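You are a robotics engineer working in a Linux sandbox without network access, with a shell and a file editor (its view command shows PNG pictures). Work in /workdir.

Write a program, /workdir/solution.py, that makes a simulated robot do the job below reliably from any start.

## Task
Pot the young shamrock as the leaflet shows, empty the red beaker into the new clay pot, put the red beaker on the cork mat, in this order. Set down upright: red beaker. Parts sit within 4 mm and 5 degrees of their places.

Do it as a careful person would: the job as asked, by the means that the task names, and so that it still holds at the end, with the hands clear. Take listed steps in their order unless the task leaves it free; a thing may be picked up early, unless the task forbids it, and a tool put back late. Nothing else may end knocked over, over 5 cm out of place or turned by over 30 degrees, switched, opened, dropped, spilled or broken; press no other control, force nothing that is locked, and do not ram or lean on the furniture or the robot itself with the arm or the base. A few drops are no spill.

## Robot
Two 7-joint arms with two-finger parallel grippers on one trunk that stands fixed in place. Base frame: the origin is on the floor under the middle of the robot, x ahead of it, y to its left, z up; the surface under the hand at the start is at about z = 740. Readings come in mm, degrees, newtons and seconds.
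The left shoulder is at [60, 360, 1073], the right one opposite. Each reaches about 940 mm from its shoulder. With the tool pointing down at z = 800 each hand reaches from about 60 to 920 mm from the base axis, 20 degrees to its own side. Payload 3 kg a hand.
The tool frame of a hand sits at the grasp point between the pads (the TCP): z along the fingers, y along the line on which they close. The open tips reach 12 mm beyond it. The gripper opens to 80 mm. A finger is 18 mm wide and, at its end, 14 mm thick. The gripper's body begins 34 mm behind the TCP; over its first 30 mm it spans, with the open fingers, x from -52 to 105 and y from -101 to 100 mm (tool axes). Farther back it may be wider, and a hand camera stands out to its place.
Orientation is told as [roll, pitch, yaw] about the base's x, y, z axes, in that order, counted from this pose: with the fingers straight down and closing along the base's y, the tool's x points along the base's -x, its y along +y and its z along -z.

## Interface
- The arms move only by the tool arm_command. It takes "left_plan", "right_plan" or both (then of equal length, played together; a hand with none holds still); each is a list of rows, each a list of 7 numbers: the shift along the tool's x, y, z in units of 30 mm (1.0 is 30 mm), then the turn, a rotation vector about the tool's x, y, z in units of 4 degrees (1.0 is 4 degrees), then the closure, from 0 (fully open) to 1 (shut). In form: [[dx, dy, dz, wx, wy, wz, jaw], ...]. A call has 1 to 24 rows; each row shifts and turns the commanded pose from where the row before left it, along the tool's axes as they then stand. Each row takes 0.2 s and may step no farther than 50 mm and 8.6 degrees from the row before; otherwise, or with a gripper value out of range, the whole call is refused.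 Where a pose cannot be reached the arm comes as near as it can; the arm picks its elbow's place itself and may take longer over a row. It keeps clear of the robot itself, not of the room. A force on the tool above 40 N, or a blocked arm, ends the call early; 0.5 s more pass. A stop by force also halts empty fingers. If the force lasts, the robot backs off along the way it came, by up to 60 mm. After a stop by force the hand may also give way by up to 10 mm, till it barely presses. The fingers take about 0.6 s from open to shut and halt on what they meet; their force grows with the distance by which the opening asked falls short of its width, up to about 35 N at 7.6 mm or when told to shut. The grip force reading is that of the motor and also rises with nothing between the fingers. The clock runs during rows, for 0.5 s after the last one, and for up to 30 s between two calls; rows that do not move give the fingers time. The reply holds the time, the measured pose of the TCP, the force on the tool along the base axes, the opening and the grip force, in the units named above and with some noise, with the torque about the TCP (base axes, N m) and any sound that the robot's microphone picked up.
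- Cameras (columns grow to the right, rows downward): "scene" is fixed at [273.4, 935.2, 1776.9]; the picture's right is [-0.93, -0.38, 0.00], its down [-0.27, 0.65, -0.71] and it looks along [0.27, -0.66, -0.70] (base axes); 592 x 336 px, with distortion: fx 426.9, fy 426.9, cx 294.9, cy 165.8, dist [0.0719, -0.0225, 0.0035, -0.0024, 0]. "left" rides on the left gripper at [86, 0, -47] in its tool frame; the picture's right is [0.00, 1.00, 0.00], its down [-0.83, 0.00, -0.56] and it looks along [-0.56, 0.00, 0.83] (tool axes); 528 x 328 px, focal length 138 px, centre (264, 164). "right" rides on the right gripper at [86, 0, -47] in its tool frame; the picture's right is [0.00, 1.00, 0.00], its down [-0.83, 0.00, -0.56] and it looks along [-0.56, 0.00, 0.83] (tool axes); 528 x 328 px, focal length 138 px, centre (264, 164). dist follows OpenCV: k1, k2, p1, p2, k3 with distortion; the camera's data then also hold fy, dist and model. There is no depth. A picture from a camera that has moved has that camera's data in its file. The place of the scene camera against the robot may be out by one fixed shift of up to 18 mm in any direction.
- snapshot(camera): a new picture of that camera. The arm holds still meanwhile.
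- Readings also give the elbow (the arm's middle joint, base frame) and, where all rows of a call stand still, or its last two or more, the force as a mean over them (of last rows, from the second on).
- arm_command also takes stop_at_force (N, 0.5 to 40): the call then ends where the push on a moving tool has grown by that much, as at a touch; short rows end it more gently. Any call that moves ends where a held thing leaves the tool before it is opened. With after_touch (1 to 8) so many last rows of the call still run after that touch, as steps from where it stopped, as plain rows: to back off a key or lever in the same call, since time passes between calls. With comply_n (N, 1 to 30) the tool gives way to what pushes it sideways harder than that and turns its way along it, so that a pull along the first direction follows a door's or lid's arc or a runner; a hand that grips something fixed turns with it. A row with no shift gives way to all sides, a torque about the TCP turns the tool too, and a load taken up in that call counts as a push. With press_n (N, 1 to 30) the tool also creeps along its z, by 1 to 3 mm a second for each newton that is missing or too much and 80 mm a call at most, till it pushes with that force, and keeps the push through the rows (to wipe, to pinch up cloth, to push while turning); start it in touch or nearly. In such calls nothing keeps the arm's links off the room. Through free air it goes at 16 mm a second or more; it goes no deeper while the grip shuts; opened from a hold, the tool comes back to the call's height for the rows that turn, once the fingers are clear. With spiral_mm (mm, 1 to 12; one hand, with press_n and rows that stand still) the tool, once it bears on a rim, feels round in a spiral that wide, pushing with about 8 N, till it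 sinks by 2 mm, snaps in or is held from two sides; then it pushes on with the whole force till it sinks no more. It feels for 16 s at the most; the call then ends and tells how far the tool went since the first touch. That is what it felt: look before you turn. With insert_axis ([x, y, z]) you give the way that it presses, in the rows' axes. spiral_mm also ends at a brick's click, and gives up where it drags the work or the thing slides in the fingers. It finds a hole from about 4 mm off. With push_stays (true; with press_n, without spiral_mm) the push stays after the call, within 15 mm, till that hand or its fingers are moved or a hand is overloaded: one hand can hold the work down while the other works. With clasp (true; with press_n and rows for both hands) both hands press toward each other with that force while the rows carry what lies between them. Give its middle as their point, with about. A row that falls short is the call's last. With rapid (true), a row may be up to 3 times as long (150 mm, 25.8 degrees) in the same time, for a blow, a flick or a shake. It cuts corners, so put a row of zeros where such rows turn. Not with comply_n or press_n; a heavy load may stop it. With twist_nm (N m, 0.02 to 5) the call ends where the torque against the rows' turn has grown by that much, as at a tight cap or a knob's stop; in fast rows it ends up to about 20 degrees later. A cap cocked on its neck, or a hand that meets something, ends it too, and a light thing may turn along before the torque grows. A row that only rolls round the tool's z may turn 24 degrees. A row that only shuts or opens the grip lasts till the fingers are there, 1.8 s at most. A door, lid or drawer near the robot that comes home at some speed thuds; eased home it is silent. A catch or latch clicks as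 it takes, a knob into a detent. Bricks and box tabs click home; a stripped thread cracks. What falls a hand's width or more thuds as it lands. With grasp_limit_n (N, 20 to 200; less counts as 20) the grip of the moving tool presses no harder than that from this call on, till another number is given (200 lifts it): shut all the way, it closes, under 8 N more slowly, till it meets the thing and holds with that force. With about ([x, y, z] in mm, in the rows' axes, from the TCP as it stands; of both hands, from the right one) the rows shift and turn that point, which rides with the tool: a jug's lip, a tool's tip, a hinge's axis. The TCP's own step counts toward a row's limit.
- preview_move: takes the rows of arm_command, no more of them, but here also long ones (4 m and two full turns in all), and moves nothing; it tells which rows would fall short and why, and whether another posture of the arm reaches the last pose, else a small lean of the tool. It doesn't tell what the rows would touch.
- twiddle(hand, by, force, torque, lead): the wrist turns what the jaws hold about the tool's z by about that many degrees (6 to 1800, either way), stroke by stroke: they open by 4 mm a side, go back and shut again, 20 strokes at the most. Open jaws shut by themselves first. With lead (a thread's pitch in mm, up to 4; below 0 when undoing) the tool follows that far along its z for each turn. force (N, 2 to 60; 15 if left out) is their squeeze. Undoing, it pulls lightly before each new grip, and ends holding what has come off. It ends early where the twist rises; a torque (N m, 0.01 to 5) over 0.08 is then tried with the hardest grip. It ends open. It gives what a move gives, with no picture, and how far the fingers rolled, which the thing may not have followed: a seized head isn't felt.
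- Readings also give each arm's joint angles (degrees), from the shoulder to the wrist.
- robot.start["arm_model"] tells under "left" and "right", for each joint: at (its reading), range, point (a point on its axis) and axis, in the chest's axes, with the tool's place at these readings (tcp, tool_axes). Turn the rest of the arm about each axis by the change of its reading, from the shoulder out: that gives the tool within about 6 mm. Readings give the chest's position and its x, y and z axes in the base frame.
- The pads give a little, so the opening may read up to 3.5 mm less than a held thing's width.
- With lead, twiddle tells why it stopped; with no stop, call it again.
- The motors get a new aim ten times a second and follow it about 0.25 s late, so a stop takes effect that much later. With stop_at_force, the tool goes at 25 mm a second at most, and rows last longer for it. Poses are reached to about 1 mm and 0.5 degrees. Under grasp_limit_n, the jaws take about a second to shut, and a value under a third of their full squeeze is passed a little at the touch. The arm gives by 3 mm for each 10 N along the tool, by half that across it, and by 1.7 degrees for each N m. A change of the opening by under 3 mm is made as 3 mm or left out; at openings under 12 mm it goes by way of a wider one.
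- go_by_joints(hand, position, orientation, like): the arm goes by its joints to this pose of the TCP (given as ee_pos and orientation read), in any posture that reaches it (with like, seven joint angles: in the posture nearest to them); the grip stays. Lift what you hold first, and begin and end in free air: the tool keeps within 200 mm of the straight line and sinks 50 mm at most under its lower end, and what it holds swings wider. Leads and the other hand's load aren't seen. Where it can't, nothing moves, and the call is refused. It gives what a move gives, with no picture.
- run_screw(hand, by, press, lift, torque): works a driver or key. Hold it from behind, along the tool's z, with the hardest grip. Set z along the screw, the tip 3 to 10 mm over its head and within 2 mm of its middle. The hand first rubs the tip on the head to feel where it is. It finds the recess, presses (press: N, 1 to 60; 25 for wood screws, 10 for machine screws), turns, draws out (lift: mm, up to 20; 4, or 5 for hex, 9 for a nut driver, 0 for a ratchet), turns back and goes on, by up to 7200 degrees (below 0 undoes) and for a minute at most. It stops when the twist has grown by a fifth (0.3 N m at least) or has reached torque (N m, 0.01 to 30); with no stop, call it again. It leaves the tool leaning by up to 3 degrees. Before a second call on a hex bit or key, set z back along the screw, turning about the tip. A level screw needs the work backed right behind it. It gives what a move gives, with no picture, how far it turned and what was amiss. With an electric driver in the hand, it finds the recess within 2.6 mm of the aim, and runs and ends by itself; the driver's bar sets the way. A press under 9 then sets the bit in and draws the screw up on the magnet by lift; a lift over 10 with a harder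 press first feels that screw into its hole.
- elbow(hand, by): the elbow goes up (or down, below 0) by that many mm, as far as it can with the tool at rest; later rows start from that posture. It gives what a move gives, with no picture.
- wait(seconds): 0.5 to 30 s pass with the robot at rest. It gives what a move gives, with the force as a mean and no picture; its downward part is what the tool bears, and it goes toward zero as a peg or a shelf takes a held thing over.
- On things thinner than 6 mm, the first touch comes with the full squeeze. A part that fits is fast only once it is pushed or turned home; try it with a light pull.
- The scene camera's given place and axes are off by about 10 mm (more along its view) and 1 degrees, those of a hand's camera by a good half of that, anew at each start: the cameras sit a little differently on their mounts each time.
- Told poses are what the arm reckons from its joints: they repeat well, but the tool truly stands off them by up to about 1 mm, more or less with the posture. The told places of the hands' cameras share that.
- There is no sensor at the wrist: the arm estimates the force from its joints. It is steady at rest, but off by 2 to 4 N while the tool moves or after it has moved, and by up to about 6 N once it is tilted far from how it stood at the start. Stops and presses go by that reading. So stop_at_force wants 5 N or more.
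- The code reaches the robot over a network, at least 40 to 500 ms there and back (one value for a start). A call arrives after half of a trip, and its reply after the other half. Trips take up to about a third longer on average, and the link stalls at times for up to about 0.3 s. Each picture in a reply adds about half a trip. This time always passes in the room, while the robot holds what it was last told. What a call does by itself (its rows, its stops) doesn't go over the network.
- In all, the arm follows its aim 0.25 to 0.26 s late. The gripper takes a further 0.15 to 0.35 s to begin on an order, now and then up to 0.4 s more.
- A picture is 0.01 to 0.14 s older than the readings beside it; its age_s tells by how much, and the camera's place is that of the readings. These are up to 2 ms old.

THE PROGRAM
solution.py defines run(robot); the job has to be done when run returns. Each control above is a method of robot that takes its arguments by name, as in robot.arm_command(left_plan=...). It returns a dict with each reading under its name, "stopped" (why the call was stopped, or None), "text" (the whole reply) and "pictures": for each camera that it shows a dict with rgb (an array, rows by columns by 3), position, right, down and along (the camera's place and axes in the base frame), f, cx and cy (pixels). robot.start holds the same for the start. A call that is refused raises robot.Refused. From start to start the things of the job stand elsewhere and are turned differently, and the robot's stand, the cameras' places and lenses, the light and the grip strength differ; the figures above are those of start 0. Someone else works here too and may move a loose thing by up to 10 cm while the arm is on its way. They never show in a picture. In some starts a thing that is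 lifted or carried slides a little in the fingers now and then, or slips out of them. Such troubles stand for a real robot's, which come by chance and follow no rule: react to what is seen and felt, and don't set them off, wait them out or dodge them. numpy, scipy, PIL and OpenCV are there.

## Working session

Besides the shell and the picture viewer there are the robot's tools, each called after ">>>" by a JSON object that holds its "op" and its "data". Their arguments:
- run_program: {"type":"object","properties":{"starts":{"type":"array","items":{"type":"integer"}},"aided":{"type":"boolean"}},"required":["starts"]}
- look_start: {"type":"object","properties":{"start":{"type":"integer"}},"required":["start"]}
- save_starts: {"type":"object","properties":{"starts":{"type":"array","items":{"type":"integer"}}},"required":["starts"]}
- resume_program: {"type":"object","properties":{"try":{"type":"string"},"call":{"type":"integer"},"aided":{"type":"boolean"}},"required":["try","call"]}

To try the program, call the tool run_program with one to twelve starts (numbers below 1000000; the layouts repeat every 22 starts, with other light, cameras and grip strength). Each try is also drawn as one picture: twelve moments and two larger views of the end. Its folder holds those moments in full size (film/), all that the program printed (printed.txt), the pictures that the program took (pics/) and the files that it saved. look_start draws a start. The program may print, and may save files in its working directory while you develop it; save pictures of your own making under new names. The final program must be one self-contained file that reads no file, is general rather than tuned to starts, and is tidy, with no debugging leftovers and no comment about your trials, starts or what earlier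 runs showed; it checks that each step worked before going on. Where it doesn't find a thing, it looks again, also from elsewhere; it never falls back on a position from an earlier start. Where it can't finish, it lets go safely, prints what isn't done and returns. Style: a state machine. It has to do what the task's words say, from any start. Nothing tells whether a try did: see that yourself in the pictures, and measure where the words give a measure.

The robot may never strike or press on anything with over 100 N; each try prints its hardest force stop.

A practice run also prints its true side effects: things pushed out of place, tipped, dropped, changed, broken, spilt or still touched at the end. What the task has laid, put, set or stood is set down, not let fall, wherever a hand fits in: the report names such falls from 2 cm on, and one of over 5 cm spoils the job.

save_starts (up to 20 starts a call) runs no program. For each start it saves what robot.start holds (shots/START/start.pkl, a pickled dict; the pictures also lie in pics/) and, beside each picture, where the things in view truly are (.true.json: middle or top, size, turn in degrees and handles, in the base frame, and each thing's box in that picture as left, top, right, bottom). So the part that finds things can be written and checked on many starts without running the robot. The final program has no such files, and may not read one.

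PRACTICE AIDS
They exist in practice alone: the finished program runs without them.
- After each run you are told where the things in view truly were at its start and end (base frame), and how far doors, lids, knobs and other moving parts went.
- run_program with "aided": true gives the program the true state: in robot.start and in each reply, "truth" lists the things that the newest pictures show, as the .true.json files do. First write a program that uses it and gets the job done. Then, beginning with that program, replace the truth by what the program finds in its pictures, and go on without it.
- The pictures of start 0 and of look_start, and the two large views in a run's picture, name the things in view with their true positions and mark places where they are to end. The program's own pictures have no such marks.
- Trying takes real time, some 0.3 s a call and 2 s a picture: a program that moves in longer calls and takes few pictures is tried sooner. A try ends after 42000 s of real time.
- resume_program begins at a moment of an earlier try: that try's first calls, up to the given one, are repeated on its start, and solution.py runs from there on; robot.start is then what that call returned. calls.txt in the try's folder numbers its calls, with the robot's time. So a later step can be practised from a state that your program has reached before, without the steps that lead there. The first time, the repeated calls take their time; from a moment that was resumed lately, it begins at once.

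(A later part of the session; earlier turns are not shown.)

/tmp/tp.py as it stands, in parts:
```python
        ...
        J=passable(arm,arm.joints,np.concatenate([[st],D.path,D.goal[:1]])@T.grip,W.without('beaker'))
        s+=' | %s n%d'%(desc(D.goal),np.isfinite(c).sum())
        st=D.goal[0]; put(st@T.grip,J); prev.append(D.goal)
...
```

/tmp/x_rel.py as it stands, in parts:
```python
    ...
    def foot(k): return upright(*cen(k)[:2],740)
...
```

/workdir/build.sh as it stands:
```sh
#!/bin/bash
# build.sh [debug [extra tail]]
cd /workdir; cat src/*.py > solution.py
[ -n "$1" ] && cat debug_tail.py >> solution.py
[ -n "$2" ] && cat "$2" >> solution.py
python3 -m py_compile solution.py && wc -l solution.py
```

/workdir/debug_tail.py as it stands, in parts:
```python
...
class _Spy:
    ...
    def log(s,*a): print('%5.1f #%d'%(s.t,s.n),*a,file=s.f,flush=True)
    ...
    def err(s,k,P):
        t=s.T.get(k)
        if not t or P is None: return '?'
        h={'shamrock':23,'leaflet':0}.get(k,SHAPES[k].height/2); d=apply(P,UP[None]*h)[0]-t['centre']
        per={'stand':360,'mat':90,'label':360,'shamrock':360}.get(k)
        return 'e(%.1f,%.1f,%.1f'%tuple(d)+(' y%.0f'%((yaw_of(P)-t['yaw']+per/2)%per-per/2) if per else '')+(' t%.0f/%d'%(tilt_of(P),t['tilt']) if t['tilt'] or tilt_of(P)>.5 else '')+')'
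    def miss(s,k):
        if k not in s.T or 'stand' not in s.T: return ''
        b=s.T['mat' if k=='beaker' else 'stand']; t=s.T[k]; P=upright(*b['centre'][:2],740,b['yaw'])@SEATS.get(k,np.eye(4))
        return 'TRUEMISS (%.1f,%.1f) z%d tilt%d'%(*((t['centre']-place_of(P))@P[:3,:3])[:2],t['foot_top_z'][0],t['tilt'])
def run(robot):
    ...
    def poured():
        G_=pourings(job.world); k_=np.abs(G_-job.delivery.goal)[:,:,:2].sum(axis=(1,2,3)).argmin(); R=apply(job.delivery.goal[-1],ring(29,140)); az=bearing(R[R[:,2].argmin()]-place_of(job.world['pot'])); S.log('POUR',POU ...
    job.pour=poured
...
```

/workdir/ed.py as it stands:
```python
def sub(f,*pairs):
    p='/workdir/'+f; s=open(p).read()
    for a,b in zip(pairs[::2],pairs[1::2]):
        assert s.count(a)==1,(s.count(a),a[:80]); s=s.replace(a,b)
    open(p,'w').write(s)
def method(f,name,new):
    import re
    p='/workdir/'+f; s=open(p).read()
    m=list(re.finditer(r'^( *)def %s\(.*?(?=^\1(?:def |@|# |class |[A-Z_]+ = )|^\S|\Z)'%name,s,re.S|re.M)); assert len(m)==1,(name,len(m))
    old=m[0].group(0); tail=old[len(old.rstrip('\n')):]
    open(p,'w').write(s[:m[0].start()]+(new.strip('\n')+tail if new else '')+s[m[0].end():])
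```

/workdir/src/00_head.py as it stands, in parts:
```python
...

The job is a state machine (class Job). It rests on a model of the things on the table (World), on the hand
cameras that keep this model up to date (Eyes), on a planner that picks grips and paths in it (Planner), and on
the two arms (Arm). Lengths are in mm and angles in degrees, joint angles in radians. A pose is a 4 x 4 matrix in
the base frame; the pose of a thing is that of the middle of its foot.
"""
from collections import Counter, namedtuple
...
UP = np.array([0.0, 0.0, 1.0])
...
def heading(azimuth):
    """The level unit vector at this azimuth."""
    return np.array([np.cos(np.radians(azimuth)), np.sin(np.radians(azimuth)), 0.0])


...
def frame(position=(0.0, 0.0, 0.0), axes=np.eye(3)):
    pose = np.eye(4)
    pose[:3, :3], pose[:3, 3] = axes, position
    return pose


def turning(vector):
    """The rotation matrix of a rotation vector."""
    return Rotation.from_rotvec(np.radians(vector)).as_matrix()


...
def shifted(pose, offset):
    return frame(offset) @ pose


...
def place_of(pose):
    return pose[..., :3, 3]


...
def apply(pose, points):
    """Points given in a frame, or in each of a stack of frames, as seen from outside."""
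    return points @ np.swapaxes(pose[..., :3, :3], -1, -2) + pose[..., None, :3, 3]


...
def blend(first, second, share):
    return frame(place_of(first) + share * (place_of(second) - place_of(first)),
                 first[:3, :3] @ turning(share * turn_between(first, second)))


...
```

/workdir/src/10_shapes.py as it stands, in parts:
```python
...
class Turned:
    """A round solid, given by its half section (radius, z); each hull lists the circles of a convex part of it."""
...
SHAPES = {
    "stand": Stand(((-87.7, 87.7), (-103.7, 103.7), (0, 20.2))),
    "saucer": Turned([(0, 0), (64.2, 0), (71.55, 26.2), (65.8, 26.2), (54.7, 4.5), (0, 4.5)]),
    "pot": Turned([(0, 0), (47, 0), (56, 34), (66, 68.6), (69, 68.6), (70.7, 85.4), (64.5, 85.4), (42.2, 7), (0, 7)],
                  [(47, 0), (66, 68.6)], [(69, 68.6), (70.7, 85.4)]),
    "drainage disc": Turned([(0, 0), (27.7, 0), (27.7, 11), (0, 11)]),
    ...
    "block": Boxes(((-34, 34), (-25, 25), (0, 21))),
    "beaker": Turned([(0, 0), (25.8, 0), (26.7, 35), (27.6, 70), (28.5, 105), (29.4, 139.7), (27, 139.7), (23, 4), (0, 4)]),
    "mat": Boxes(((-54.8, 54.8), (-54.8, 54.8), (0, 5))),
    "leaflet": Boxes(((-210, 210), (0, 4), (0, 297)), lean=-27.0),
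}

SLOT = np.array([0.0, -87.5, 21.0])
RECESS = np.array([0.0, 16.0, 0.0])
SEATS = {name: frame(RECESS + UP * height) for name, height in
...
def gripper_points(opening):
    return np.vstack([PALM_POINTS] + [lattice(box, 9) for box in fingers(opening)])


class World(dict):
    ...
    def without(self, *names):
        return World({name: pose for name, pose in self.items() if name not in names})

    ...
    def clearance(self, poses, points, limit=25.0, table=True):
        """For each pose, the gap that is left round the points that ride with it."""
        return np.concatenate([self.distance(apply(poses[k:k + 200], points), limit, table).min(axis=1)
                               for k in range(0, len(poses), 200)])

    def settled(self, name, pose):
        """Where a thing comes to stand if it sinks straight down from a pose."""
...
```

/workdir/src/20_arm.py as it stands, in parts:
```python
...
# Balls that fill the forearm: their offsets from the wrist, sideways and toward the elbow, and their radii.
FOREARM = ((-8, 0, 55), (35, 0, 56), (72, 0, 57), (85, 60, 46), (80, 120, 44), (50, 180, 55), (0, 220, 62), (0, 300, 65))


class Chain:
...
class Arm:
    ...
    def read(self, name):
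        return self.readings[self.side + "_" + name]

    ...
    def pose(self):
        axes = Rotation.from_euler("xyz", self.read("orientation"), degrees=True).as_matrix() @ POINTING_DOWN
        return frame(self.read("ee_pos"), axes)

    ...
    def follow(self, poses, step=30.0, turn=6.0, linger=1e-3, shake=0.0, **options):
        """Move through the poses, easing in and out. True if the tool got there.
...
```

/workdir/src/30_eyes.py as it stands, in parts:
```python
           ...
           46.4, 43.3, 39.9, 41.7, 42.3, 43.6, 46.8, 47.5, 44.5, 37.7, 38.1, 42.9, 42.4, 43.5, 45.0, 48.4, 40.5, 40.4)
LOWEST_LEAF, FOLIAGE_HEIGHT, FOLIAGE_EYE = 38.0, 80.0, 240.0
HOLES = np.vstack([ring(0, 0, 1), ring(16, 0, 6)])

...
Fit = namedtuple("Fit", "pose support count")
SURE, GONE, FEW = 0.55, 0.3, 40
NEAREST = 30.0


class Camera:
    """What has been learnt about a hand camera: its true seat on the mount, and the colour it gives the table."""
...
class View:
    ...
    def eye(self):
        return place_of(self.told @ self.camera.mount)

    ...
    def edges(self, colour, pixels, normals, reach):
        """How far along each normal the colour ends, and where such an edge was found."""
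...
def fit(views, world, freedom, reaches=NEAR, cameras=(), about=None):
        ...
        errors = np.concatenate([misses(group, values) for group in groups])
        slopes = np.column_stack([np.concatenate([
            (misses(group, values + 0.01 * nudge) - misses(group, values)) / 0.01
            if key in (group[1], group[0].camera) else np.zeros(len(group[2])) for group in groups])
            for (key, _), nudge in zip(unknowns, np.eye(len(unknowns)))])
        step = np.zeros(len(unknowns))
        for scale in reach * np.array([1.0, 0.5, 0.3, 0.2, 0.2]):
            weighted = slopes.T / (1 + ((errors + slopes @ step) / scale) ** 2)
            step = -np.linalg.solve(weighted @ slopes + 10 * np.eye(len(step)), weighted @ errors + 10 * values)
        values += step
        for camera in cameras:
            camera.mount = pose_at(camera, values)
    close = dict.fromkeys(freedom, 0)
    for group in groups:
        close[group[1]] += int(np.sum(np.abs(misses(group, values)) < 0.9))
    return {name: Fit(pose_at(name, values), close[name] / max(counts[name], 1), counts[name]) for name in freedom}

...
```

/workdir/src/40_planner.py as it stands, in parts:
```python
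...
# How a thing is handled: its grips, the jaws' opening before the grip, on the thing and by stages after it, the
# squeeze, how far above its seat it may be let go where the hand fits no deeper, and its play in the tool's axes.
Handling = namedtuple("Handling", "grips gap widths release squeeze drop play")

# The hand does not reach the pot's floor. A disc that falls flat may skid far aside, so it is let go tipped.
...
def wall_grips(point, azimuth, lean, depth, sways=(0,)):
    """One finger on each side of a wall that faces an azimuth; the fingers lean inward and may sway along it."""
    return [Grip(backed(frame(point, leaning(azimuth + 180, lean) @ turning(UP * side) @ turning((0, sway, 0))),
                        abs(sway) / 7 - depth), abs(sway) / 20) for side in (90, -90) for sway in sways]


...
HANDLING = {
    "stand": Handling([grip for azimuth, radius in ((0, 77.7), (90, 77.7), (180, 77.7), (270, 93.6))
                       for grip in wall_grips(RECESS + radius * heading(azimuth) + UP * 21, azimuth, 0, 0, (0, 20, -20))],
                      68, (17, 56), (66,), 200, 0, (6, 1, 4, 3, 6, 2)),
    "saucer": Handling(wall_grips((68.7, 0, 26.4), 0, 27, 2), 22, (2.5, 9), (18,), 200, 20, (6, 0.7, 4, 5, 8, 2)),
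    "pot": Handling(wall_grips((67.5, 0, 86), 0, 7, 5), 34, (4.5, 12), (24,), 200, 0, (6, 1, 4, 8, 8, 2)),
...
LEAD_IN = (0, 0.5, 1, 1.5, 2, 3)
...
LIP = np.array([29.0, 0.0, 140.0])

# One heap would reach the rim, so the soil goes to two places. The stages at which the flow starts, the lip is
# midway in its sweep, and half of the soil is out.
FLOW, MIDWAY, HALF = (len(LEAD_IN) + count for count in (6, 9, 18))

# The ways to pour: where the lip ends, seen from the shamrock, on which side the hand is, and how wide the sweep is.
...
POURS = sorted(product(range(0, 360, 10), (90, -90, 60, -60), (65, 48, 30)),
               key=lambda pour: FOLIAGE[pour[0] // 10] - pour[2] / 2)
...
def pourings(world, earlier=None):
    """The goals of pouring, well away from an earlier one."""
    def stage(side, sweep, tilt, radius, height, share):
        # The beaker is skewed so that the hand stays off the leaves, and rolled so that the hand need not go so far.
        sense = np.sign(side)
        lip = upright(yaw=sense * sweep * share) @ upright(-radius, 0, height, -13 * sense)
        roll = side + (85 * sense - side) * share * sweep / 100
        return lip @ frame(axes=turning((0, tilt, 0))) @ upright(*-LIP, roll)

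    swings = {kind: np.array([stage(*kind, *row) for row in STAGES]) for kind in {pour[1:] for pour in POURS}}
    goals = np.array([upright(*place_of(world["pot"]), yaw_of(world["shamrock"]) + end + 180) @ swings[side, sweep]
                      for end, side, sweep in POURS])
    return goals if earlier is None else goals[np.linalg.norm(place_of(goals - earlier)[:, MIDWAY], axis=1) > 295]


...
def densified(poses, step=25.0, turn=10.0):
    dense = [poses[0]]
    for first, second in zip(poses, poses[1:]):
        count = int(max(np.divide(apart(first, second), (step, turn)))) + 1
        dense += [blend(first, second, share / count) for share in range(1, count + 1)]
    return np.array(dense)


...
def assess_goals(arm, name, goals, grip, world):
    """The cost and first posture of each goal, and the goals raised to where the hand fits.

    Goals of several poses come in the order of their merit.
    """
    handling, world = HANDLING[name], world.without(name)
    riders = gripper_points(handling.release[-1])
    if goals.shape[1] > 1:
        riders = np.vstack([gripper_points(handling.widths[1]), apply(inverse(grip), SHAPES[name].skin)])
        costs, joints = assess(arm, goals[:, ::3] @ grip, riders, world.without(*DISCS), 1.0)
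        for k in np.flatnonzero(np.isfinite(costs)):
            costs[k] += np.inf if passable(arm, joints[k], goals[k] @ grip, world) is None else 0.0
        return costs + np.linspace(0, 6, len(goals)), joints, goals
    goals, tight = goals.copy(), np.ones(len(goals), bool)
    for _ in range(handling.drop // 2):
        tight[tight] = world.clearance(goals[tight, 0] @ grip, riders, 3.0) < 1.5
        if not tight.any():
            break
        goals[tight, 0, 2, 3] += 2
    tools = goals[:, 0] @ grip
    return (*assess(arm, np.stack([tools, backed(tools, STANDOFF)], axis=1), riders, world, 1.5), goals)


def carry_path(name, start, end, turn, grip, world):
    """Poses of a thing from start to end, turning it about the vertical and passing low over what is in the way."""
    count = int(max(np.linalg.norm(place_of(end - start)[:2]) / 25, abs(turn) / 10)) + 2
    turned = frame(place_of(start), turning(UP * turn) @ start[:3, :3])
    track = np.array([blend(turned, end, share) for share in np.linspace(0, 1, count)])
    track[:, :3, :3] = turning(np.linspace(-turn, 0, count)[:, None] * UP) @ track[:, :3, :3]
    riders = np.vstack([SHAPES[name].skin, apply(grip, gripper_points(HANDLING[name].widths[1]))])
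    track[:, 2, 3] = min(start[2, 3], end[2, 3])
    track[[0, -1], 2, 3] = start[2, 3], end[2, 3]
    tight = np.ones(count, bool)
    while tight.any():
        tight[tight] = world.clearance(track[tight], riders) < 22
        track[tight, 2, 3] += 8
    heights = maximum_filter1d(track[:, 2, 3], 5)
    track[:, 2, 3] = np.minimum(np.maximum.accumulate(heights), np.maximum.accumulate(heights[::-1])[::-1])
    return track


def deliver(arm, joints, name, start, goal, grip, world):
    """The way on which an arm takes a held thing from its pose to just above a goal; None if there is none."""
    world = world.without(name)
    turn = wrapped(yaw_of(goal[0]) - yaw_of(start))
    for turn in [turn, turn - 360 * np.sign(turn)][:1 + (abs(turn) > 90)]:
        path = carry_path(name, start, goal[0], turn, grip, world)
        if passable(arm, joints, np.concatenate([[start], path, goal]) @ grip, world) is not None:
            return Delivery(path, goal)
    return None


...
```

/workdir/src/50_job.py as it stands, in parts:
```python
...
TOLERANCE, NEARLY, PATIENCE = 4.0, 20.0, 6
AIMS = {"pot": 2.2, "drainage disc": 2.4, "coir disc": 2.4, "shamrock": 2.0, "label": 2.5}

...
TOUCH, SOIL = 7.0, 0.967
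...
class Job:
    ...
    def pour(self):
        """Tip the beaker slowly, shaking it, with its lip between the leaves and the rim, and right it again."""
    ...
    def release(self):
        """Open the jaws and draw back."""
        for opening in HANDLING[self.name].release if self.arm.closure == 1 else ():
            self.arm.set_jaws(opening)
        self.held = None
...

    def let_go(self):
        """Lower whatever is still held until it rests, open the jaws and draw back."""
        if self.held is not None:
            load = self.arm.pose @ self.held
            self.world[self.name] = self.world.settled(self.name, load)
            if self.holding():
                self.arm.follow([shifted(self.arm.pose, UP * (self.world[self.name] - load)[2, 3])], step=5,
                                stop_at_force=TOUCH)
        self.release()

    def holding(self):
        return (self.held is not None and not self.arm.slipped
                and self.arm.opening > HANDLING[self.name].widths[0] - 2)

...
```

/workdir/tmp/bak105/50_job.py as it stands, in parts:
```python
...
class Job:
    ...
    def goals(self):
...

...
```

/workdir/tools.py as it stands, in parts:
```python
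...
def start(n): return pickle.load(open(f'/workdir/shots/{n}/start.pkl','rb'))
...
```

```bash
cd /workdir && python3 - <<'EOF'
import sys; sys.path.insert(0,'/workdir')
from ed import *
method('src/40_planner.py','carry_path','''def carry_path(name, start, end, turn, nod, grip, world):
    """Poses of a thing from start to end: it turns about the vertical, nods on the way and passes low over others."""
    count = int(max(np.linalg.norm(place_of(end - start)[:2]) / 25, abs(turn) / 10, nod / 4)) + 2
    turned = frame(place_of(start), turning(UP * turn) @ start[:3, :3])
    shares = np.linspace(0, 1, count)[:, None]
    track = np.array([blend(turned, end, share) for share in shares])
    nods = np.minimum(1.0, 2 * np.sin(np.pi * shares)) * (0, nod, 0)
    track[:, :3, :3] = turning((shares - 1) * turn * UP) @ track[:, :3, :3] @ turning(nods)
    riders = np.vstack([SHAPES[name].skin, apply(grip, gripper_points(HANDLING[name].widths[1]))])
    track[1:-1, 2, 3] = min(start[2, 3], end[2, 3])
    tight = np.ones(count, bool)
    while tight.any():
        tight[tight] = world.clearance(track[tight], riders) < 22
        track[tight, 2, 3] += 8
    heights = maximum_filter1d(track[:, 2, 3], 5)
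    track[:, 2, 3] = np.minimum(np.maximum.accumulate(heights), np.maximum.accumulate(heights[::-1])[::-1])
    return track
''')
sub('src/40_planner.py','''    for turn in [turn, turn - 360 * np.sign(turn)][:1 + (abs(turn) > 90)]:
        path = carry_path(name, start, goal[0], turn, grip, world)
''','''    turns = [turn, turn - 360 * np.sign(turn)][:1 + (abs(turn) > 90)]
    # A level hand gets from pointing left to pointing right only by nodding, which the deep beaker allows.
    for nod, turn in product((0, 60) if name == "beaker" else (0,), turns):
        path = carry_path(name, start, goal[0], turn, nod, grip, world)
''','''    return goals if earlier is None else goals[np.linalg.norm(place_of(goals - earlier)[:, MIDWAY], axis=1) > 295]
''','''    if earlier is None:
        return goals
    return goals[np.linalg.norm(apply((goals - earlier)[:, MIDWAY], LIP[None])[:, 0], axis=1) > 72]
''','np.linspace(0, 6, len(goals))','np.linspace(0, 15, len(goals))')
EOF
sed -i "s/s+=' | %s n%d'%(desc(D.goal),np.isfinite(c).sum())/s+=' | %s n%d%s'%(desc(D.goal),np.isfinite(c).sum(),' NOD z%d'%D.path[:,2,3].max() if max(map(tilt_of,D.path))>30 else '')/" /tmp/tp.py
(python3 /tmp/tp.py 0 1 2 3 4 5 6 7 8 9 10 > tmp/tp1.txt 2>&1 &) ; timeout 570 python3 /tmp/tp.py 11 12 13 14 15 16 17 18 19 20 21 > tmp/tp2.txt 2>&1; cat tmp/tp1.txt tmp/tp2.txt
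```

```text
0 c15 | -90/48 -173>-125 f36 n29 NOD z876 | 60/30 104>74 f48 n5 right mat True 13s
1 c11 | -90/65 -172>-107 f38 n28 NOD z876 | 60/30 102>72 f47 n3 right mat True 13s
2 c7 | -60/65 -153>-88 f42 n21 | 90/30 121>91 f45 n1 right mat True 10s
3 c11 | -60/65 -163>-98 f38 n31 NOD z876 | 60/30 101>71 f47 n7 right mat True 15s
4 c11 | -90/65 -172>-107 f41 n40 NOD z876 | 60/48 110>62 f44 n11 right mat True 20s
5 c11 | -60/65 -152>-87 f42 n30 | 60/30 102>72 f38 n3 right mat True 13s
6 c8 | -90/65 -187>-122 f42 n41 | -60/48 -60>-12 f36 n13 NOD z933 right mat True 19s
7 c6 | -60/65 -147>-82 f38 n25 | NONE [] right mat True 12s
8 c8 | -60/65 -57>7 f44 n78 | -90/65 -177>-112 f36 n37 NOD z925 right mat True 37s
9 c8 | -60/65 -45>19 f43 n79 | -60/65 -145>-80 f38 n38 NOD z917 right mat True 37s
10 c6 | -60/65 -163>-98 f40 n28 | 60/30 101>71 f43 n3 right mat True 15s
11 c10 | -60/65 -160>-95 f45 n31 | 60/30 94>64 f47 n5 right mat True 14s
12 c7 | -60/65 -162>-97 f38 n49 | 60/65 117>52 f45 n21 right mat True 22s
13 c7 | -60/65 -173>-108 f40 n34 | 60/48 99>51 f43 n6 right mat True 16s
14 c10 | -90/65 -173>-108 f38 n34 NOD z876 | 60/48 109>61 f45 n6 right mat True 17s
15 c7 | -60/65 -162>-97 f42 n32 | 60/30 92>62 f44 n6 right mat True 15s
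16 c15 | -60/65 -152>-87 f42 n36 NOD z884 | 60/30 92>62 f38 n4 right mat True 16s
17 c6 | 60/65 152>87 f42 n24 | -60/30 -112>-82 f40 n2 left mat False 16s
18 c9 | -60/65 -187>-122 f47 n36 | 90/30 87>57 f38 n10 right mat True 17s
19 c8 | -90/65 -167>-102 f40 n27 | 90/30 117>87 f48 n3 right mat True 18s
20 c7 | -60/65 -145>-80 f38 n39 | 60/30 99>69 f40 n7 right mat True 23s
21 c11 | -60/65 -163>-98 f40 n38 NOD z868 | 60/30 91>61 f42 n8 right mat True 19s
```

```bash
cd /workdir && cat mkresume.py; cat /tmp/xq.sh; cat /tmp/cr2.py; cat /tmp/film.py
```

```text
# mkresume.py run view first_todo -> prints tail that restores the job's state
import sys,pickle,glob,lib0
run,i,first=sys.argv[1],int(sys.argv[2]),sys.argv[3]; cams={}
for k in range(1,i+1):
    d=pickle.load(open('/workdir/runs/%s/v%03d.pkl'%(run,k),'rb')); cams[d['side']]=(d['mount'],d['white'])
    if k==11: g=d['world']
for k in range(i+1,200):
    if all(c[1] is not None for c in cams.values()): break
    e=pickle.load(open('/workdir/runs/%s/v%03d.pkl'%(run,k),'rb'))
    if cams[e['side']][1] is None: cams[e['side']]=(e['mount'],e['white'])
st=dict(cams={k:(m.tolist(),w.tolist()) for k,(m,w) in cams.items()},world={k:p.tolist() for k,p in d['world'].items()},g={k:p.tolist() for k,p in g.items()},side=d['side'],truth=d['truth'])
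print('STATE=%r\nFIRST=%r\nMODEL=%r'%(st,first,lib0.MODEL))
print('''
_J=Job.__init__
def _init(self,robot):
    robot.start.setdefault('arm_model',MODEL); robot.start.setdefault('chest position',[0,0,1072.9]); robot.start.setdefault('chest axes',np.eye(3).tolist())
    _J(self,robot); robot.T.update(STATE['truth'])
    if 'left_ee_pos' not in self.readings: self.readings.update(robot.wait(seconds=.5))
    for a in self.arms:
        self.cameras[a].mount,self.cameras[a].white=map(np.array,STATE['cams'][a.side])
        if a.side==STATE['side']: self.arm=a
    self.world=World({k:np.array(p) for k,p in STATE['world'].items()}); self.todo=self.todo[self.todo.index(FIRST):]
    self.ground=cv2.convexHull(np.vstack([apply(np.array(p),SHAPES[n].skin)[:,:2] for n,p in STATE['g'].items()]).astype(np.float32))
    self.survey=lambda:self.choose
Job.__init__=_init
''')
#!/bin/bash
# xq.sh run view 'VARS=...'
cd /workdir; python3 mkresume.py $1 $2 soil > /tmp/t.py
python3 - >> /tmp/t.py <<F
import pickle,numpy as np
d=pickle.load(open('/workdir/runs/$1/v%03d.pkl'%$2,'rb')); print('HELD=%r'%(np.linalg.inv(d['tool'])@d['load']['beaker']).tolist())
F
cat /tmp/x_q.py >> /tmp/t.py; echo "$3" >> /tmp/t.py; ./build.sh debug /tmp/t.py
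# cr2.py name halfwidth run:view ... crops round a thing; negative view counts from the end
exec(open('/workdir/show.py').read().split("if __name__")[0])
ims=[]; w=int(sys.argv[2]); n=ALIAS[sys.argv[1][:4]] if sys.argv[1]!='pot' else 'pot'; S=int(__import__('os').environ.get('S',330))
for a in sys.argv[3:]:
    run,i=a.split(':'); i=int(i)
    if i<0: i=int(sorted(glob.glob('/workdir/runs/%s/v*.pkl'%run))[i][-7:-4])
    v=vload(run+'/../'+glob.glob('/workdir/runs/'+run)[0].split('/')[-1] if 0 else run,i); c=np.clip(v.project(place_of(v.world[n])[None]+UP*80)[0],w,(528-w,328-w)).astype(int)
    ims.append(cv2.resize(np.clip((v.rgb/255)**.65*255,0,255).astype(np.uint8)[c[1]-w:c[1]+w,c[0]-w:c[0]+w][::-1,::-1],(S,S),interpolation=cv2.INTER_CUBIC))
save('/workdir/tmp/a.png',sheet(ims,min(4,len(ims))))
exec(open('/workdir/show.py').read().split("if __name__")[0])
run=sys.argv[1]; ims=[]; w=int(sys.argv[2])
for f in sorted(glob.glob('/workdir/runs/%s/v*.pkl'%run)):
    v=vload(run,f[-7:-4]); P=place_of(v.world['pot']); c=np.clip(v.project(P[None]+UP*80+unit((v.eye-P)*(1,1,0))*20)[0],w,(528-w,328-w)).astype(int)
    ims.append(cv2.resize(np.clip((v.rgb/255)**.6*255,0,255).astype(np.uint8)[c[1]-w:c[1]+w,c[0]-w:c[0]+w][::-1,::-1],(340,340),interpolation=cv2.INTER_CUBIC))
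save('/workdir/tmp/a.png',sheet(ims,4))
```

```bash
cd /workdir && python3 - <<'EOF'
import sys; sys.path.insert(0,'/workdir')
from ed import *
sub('debug_tail.py',"""S.log('POUR',POURS[k_],'az %.0f plant-rel %.0f'%(az,(az-S.T['shamrock']['yaw'])%360),S.err('pot',job.world['pot']),S.err('beaker',job.arm.pose@job.held),S.miss('shamrock')); return pour()""","""S.log('POUR',POURS[k_],'az %.0f plant-rel %.0f'%(az,(az-S.T['shamrock']['yaw'])%360),S.err('pot',job.world['pot']),S.err('beaker',job.arm.pose@job.held),S.miss('shamrock')); r=pour(); S.log('POURED',S.miss('shamrock'),S.miss('coir disc'),S.miss('pot')); return r""")
EOF
grep -nE "choose == soil|POUR|v7[0-4] " runs/087_start8/log.txt | cut -c1-150; python3 mkresume.py 087_start8 70 soil > /tmp/t.py; ./build.sh debug /tmp/t.py; grep -nE "^ *(21[0-9]|22[0-3])\b" runs/087_start8/calls.txt | cut -c1-100
```

```text
109:373.6 #199 choose == soil: beaker right grip0 cost6  (1s cpu)
117:396.3 #217 confirm v70 beaker True s0.81/139 e(0.4,-0.6,-0.1) 
118:400.8 #221 weigh_up v71 True o53.3 priore(-0.7,-1.9,-0.5) s0.90/144 e(-0.5,-0.2,0.7) 
120:404.8 #223 weigh_up v72 True o53.3 priore(-0.7,-0.2,0.5 t0/1) s0.89/141 e(-0.5,-0.6,0.6 t1/1) 
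121:407.2 #224 POUR (135, -60, 60) az 30 plant-rel 135 e(-2.5,-0.5,-0.8) e(-0.2,-0.1,0.4) TRUEMISS (1.3,3.1) z784 tilt0
122:448.0 #234 weigh_up v73 True o53.0 priore(0.3,-0.7,1.5 t0/1) s0.89/142 e(0.3,-0.7,1.5 t0/1) 
123:452.6 #236 weigh_up v74 True o53.0 priore(-0.0,-0.3,0.9) s0.82/148 e(0.2,0.6,0.6 t1/0) 
1791 solution.py
210:210 391.0 s arm_command
211:211 391.1 s snapshot
212:212 392.9 s arm_command
213:213 393.0 s snapshot
214:214 394.6 s arm_command
215:215 394.7 s snapshot
216:216 396.3 s arm_command
217:217 396.4 s snapshot
218:218 397.4 s arm_command
219:219 399.3 s arm_command
220:220 400.8 s arm_command
221:221 400.9 s snapshot
222:222 404.8 s arm_command
223:223 404.8 s snapshot
```

```bash
cd /workdir && sed -n 105,116p runs/087_start8/log.txt | cut -c1-130
```

```text
371.9 #197 set_down -> check goal z747 TRUEMISS (1.0,0.5) z747 tilt0 
373.6 #199 confirm v62 stand True s1.00/153 e(-1.1,-0.7,0.1 y-0) 
373.6 #199 examine v62 label True s0.98/54 e(-1.8,-0.1,-0.3 y-0) 
373.6 #199 judge label TRUEMISS (1.0,0.5) z747 tilt0 todo 2  
373.6 #199 choose == soil: beaker right grip0 cost6  (1s cpu)
383.3 #203 confirm v63 beaker True s0.82/141 e(0.3,0.2,-0.1) 
385.2 #205 confirm v64 beaker True s0.82/158 e(0.0,-0.2,-0.1) 
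387.1 #207 confirm v65 beaker True s0.91/180 e(0.1,-0.6,-0.1) 
389.1 #209 confirm v66 beaker True s0.88/206 e(0.3,-0.6,-0.1) 
391.0 #211 confirm v67 beaker True s0.78/249 e(0.1,-0.7,-0.1) 
392.9 #213 confirm v68 beaker True s0.87/250 e(0.2,-0.9,-0.1) 
394.6 #215 confirm v69 beaker True s0.89/250 e(0.3,-0.7,-0.1) 
```

```bash
cd /workdir && python3 mkresume.py 087_start8 62 soil > /tmp/t.py; ./build.sh debug /tmp/t.py
```

```text
1791 solution.py
```

>>> {"op": "resume_program", "data": {"try": "087_start8", "call": 199, "aided": true}}

```text
start 8: the program ran to its end; ended at 608 s after 80 calls; force stops 0; side effects: none; picture: runs/107_start8/film.png
truly, at the start (base frame, mm): wooden pot stand middle [644.0, -73.0, 750.0], turned -92.0 degrees; yellow name label middle [609.0, -264.0, 769.0], turned -98.0 degrees; glazed saucer middle [855.0, 298.0, 753.0], turned -52.0 degrees; new clay pot middle [633.0, 181.0, 783.0], turned 176.0 degrees; drainage disc middle [805.0, 76.0, 746.0], turned 131.0 degrees; coir disc middle [857.0, -25.0, 747.0], turned -115.0 degrees; young shamrock middle [901.0, -130.0, 763.0], turned -116.0 degrees; red beaker middle [705.0, -257.0, 810.0], turned -72.0 degrees; cork mat top [732.0, -480.0, 745.0], turned -73.0 degrees; little label block middle [609.0, -264.0, 750.0], turned -98.0 degrees
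truly, at the end (base frame, mm): wooden pot stand middle [644.0, -73.0, 750.0], turned -92.0 degrees; yellow name label middle [557.0, -71.0, 769.0], turned -92.0 degrees; glazed saucer middle [659.0, -74.0, 759.0], turned -110.0 degrees; new clay pot middle [660.0, -73.0, 795.0], turned 174.0 degrees; young shamrock middle [662.0, -75.0, 807.0], turned -105.0 degrees; red beaker middle [731.0, -480.0, 816.0], turned 124.0 degrees; cork mat top [732.0, -480.0, 745.0], turned -73.0 degrees
truly, parts that move: fourth young leaf tuft turns from -45 (shut) to 60 (open) degrees: 0 at the start, -31.2 to 0 on the way, -0.5 at the end; fifth young leaf tuft turns from -45 (shut) to 60 (open) degrees: 0 at the start, -6.9 to 0 on the way, -0.3 at the end; third young leaf tuft turns from -45 (shut) to 60 (open) degrees: 0 at the start, 0 to 7.1 on the way, 0.5 at the end; first young leaf tuft turns from -45 (shut) to 60 (open) degrees: 0 at the start, -18.3 to 0.7 on the way, 0.6 at the end; second young leaf tuft turns from -45 (shut) to 60 (open) degrees: 0 at the start, -21.4 to 0 on the way, -0.7 at the end
```

```bash
cd /workdir; grep -E "choose|POUR|STOP|MOVED|->.*(recover|divert)|False|END|Error" runs/107_start8/log.txt | cut -c1-200; S=400 python3 /tmp/cr2.py pot 55 107_start8:-3 107_start8:-2 107_start8:-1
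```

```text
373.7 #0 choose == soil: beaker right grip0 cost6  (10s cpu)
433.6 #25 POUR (130, -60, 65) az 25 plant-rel 130 e(-2.3,-1.0,-0.8) e(-0.3,0.6,0.8 t0/1) TRUEMISS (1.3,3.1) z784 tilt0
468.8 #34 POURED TRUEMISS (1.4,2.1) z784 tilt0 TRUEMISS (1.3,3.1) z771 tilt0 TRUEMISS (-0.6,-0.0) z752 tilt0
494.4 #39 POUR (350, -90, 65) az -114 plant-rel 351 e(-2.3,-1.0,-0.8) e(-0.7,0.1,0.5) TRUEMISS (1.4,2.1) z784 tilt0
558.0 #53 POURED TRUEMISS (1.4,2.1) z784 tilt0 TRUEMISS (1.3,3.1) z771 tilt0 TRUEMISS (-0.6,-0.0) z752 tilt0
573.3 #58    STOP arm_command stopped in row 10 (right hand): the force on the tool changed by as much as was asked; the
608.2 #80 END todo [] [] sauc (0.5,-1.0) z746 tilt0 pot (-0.6,-0.0) z752 tilt0 drai (0.3,3.0) z759 tilt0 coir (1.3,3.1) z771 tilt0 sham (1.4,2.1) z784 tilt0 labe (1.0,0.5) z747 tilt0 beak (-0.3,-1.0) 
```

View /workdir/tmp/a.png

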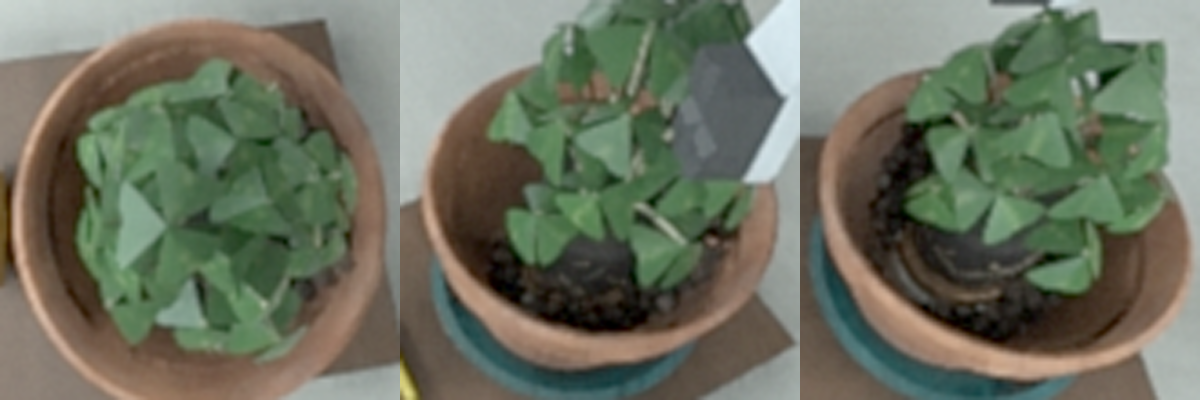

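```bash
cd /workdir && python3 - <<'EOF'
import sys; sys.path.insert(0,'/workdir')
from ed import *
method('src/50_job.py','let_go','''    def let_go(self):
        """Lower whatever is still held until it rests or the open hand would fit no deeper, and release it."""
        arm, name = self.arm, self.name
        if self.held is not None:
            load = arm.pose @ self.held
            self.world[name] = self.world.settled(name, load)
            if self.holding():
                way = densified([arm.pose, shifted(arm.pose, UP * (self.world[name] - load)[2, 3])], step=3)
                gaps = self.world.without(name).clearance(way, gripper_points(HANDLING[name].release[-1]))
                arm.follow([way[np.append(gaps[1:] < 1, True).argmax()]], step=5, stop_at_force=TOUCH)
        self.release()
''')
sub('src/50_job.py','"drainage disc": 2.4, "coir disc": 2.4','"drainage disc": 2.5, "coir disc": 2.5')
sub('src/00_head.py','''The job is a state machine (class Job). It rests on a model of the things on the table (World), on the hand
cameras that keep this model up to date (Eyes), on a planner that picks grips and paths in it (Planner), and on
the two arms (Arm). Lengths are in mm and angles in degrees, joint angles in radians. A pose is a 4 x 4 matrix in
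the base frame; the pose of a thing is that of the middle of its foot.
''','''The leaflet's order is: saucer into the stand, pot, drainage disc, coir disc, shamrock, and the label into its slot.

The job is a state machine (class Job). It rests on a model of the things on the table (World), on pictures of the
hand cameras that keep this model up to date (View), on functions that plan grips and paths in it, and on the two
arms (Arm). Lengths are in mm and angles in degrees, joint angles in radians. A pose is a 4 x 4 matrix in the base
frame; the pose of a thing is that of the middle of its foot.
''')
sub('src/10_shapes.py','''    "beaker": Turned([(0, 0), (25.8, 0), (26.7, 35), (27.6, 70), (28.5, 105), (29.4, 139.7), (27, 139.7), (23, 4), (0, 4)]),
''','''    "beaker": Turned([(0, 0), (25.8, 0), (26.7, 35), (27.6, 70), (28.5, 105), (29.4, 139.7), (27, 139.7), (23, 4),
                      (0, 4)]),
''','''SLOT = np.array([0.0, -87.5, 21.0])
''','''# The places of the parts in the stand's frame, and how far the label's foot is above that of its block.
SLOT = np.array([0.0, -87.5, 21.0])
''')
sub('src/20_arm.py','''FOREARM = ((-8, 0, 55), (35, 0, 56), (72, 0, 57), (85, 60, 46), (80, 120, 44), (50, 180, 55), (0, 220, 62), (0, 300, 65))
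''','''FOREARM = ((-8, 0, 55), (35, 0, 56), (72, 0, 57), (85, 60, 46), (80, 120, 44), (50, 180, 55), (0, 220, 62),
           (0, 300, 65))
''')
sub('src/30_eyes.py','''LOWEST_LEAF, FOLIAGE_HEIGHT, FOLIAGE_EYE = 38.0, 80.0, 240.0
HOLES =''','''
# Heights above the shamrock's foot: of its lowest leaf, of its widest part, and of the camera that looks down on it.
LOWEST_LEAF, FOLIAGE_HEIGHT, FOLIAGE_EYE = 38.0, 80.0, 240.0

# The holes in the drainage disc.
HOLES =''','''SURE, GONE, FEW = 0.55, 0.3, 40
NEAREST = 30.0
''','''SURE, GONE, FEW = 0.55, 0.3, 40

# How near to a camera an edge is still of use, and the weight of a fit's first guess against the edges.
NEAREST, PRIOR = 30.0, 10.0
''','weighted @ slopes + 10 * np.eye(len(step)), weighted @ errors + 10 * values','weighted @ slopes + PRIOR * np.eye(len(step)), weighted @ errors + PRIOR * values')
sub('src/40_planner.py','''# squeeze, how far above its seat it may be let go where the hand fits no deeper, and its play in the tool's axes.
''','''# squeeze, how far above its seat it may be let go where the hand fits no deeper, and its play in the tool's axes.
# The beaker may cling to one pad, so the jaws close in on it once more to nudge it off.
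''','''    "stand": Handling([grip for azimuth, radius in ((0, 77.7), (90, 77.7), (180, 77.7), (270, 93.6))
                       for grip in wall_grips(RECESS + radius * heading(azimuth) + UP * 21, azimuth, 0, 0, (0, 20, -20))],
''','''    "stand": Handling([grip for azimuth, radius in ((0, 77.7), (90, 77.7), (180, 77.7), (270, 93.6)) for grip in
                       wall_grips(RECESS + radius * heading(azimuth) + UP * 21, azimuth, 0, 0, (0, 20, -20))],
''','''# One heap would reach the rim, so the soil goes to two places. The stages at which the flow starts, the lip is
# midway in its sweep, and half of the soil is out.
FLOW, MIDWAY, HALF = (len(LEAD_IN) + count for count in (6, 9, 18))
''','''# One heap would reach the rim, so the soil goes to two places. The stages at which the lip is midway in its sweep,
# and at which half of the soil is out.
MIDWAY, HALF = len(LEAD_IN) + 9, len(LEAD_IN) + 18
''')
EOF
./build.sh; awk 'length>120{print FILENAME": "FNR": "length}' solution.py; cat > /tmp/unused.py <<'EOF'
import ast,re,collections
src=open('/workdir/solution.py').read(); t=ast.parse(src)
names=[]
for n in ast.walk(t):
    if isinstance(n,(ast.FunctionDef,ast.ClassDef)): names.append(n.name)
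for n in t.body:
    if isinstance(n,ast.Assign):
        for x in n.targets: names+=[y.id for y in ast.walk(x) if isinstance(y,ast.Name)]
    if isinstance(n,(ast.Import,ast.ImportFrom)): names+=[a.asname or a.name for a in n.names]
for k in sorted(set(names)):
    if len(re.findall(r'\b%s\b'%k,src))<2: print('unused',k)
for f in ast.walk(t):
    if isinstance(f,ast.FunctionDef):
        st={n.id for n in ast.walk(f) if isinstance(n,ast.Name) and isinstance(n.ctx,ast.Store)}|{a.arg for a in f.args.args}
        ld={n.id for n in ast.walk(f) if isinstance(n,ast.Name) and isinstance(n.ctx,ast.Load)}
        if st-ld-{'_','self'}: print('unused in',f.name,st-ld-{'_','self'})
EOF
python3 /tmp/unused.py; ./build.sh debug
```

```text
1683 solution.py
unused tilt_of
unused in search {'score'}
1788 solution.py
```

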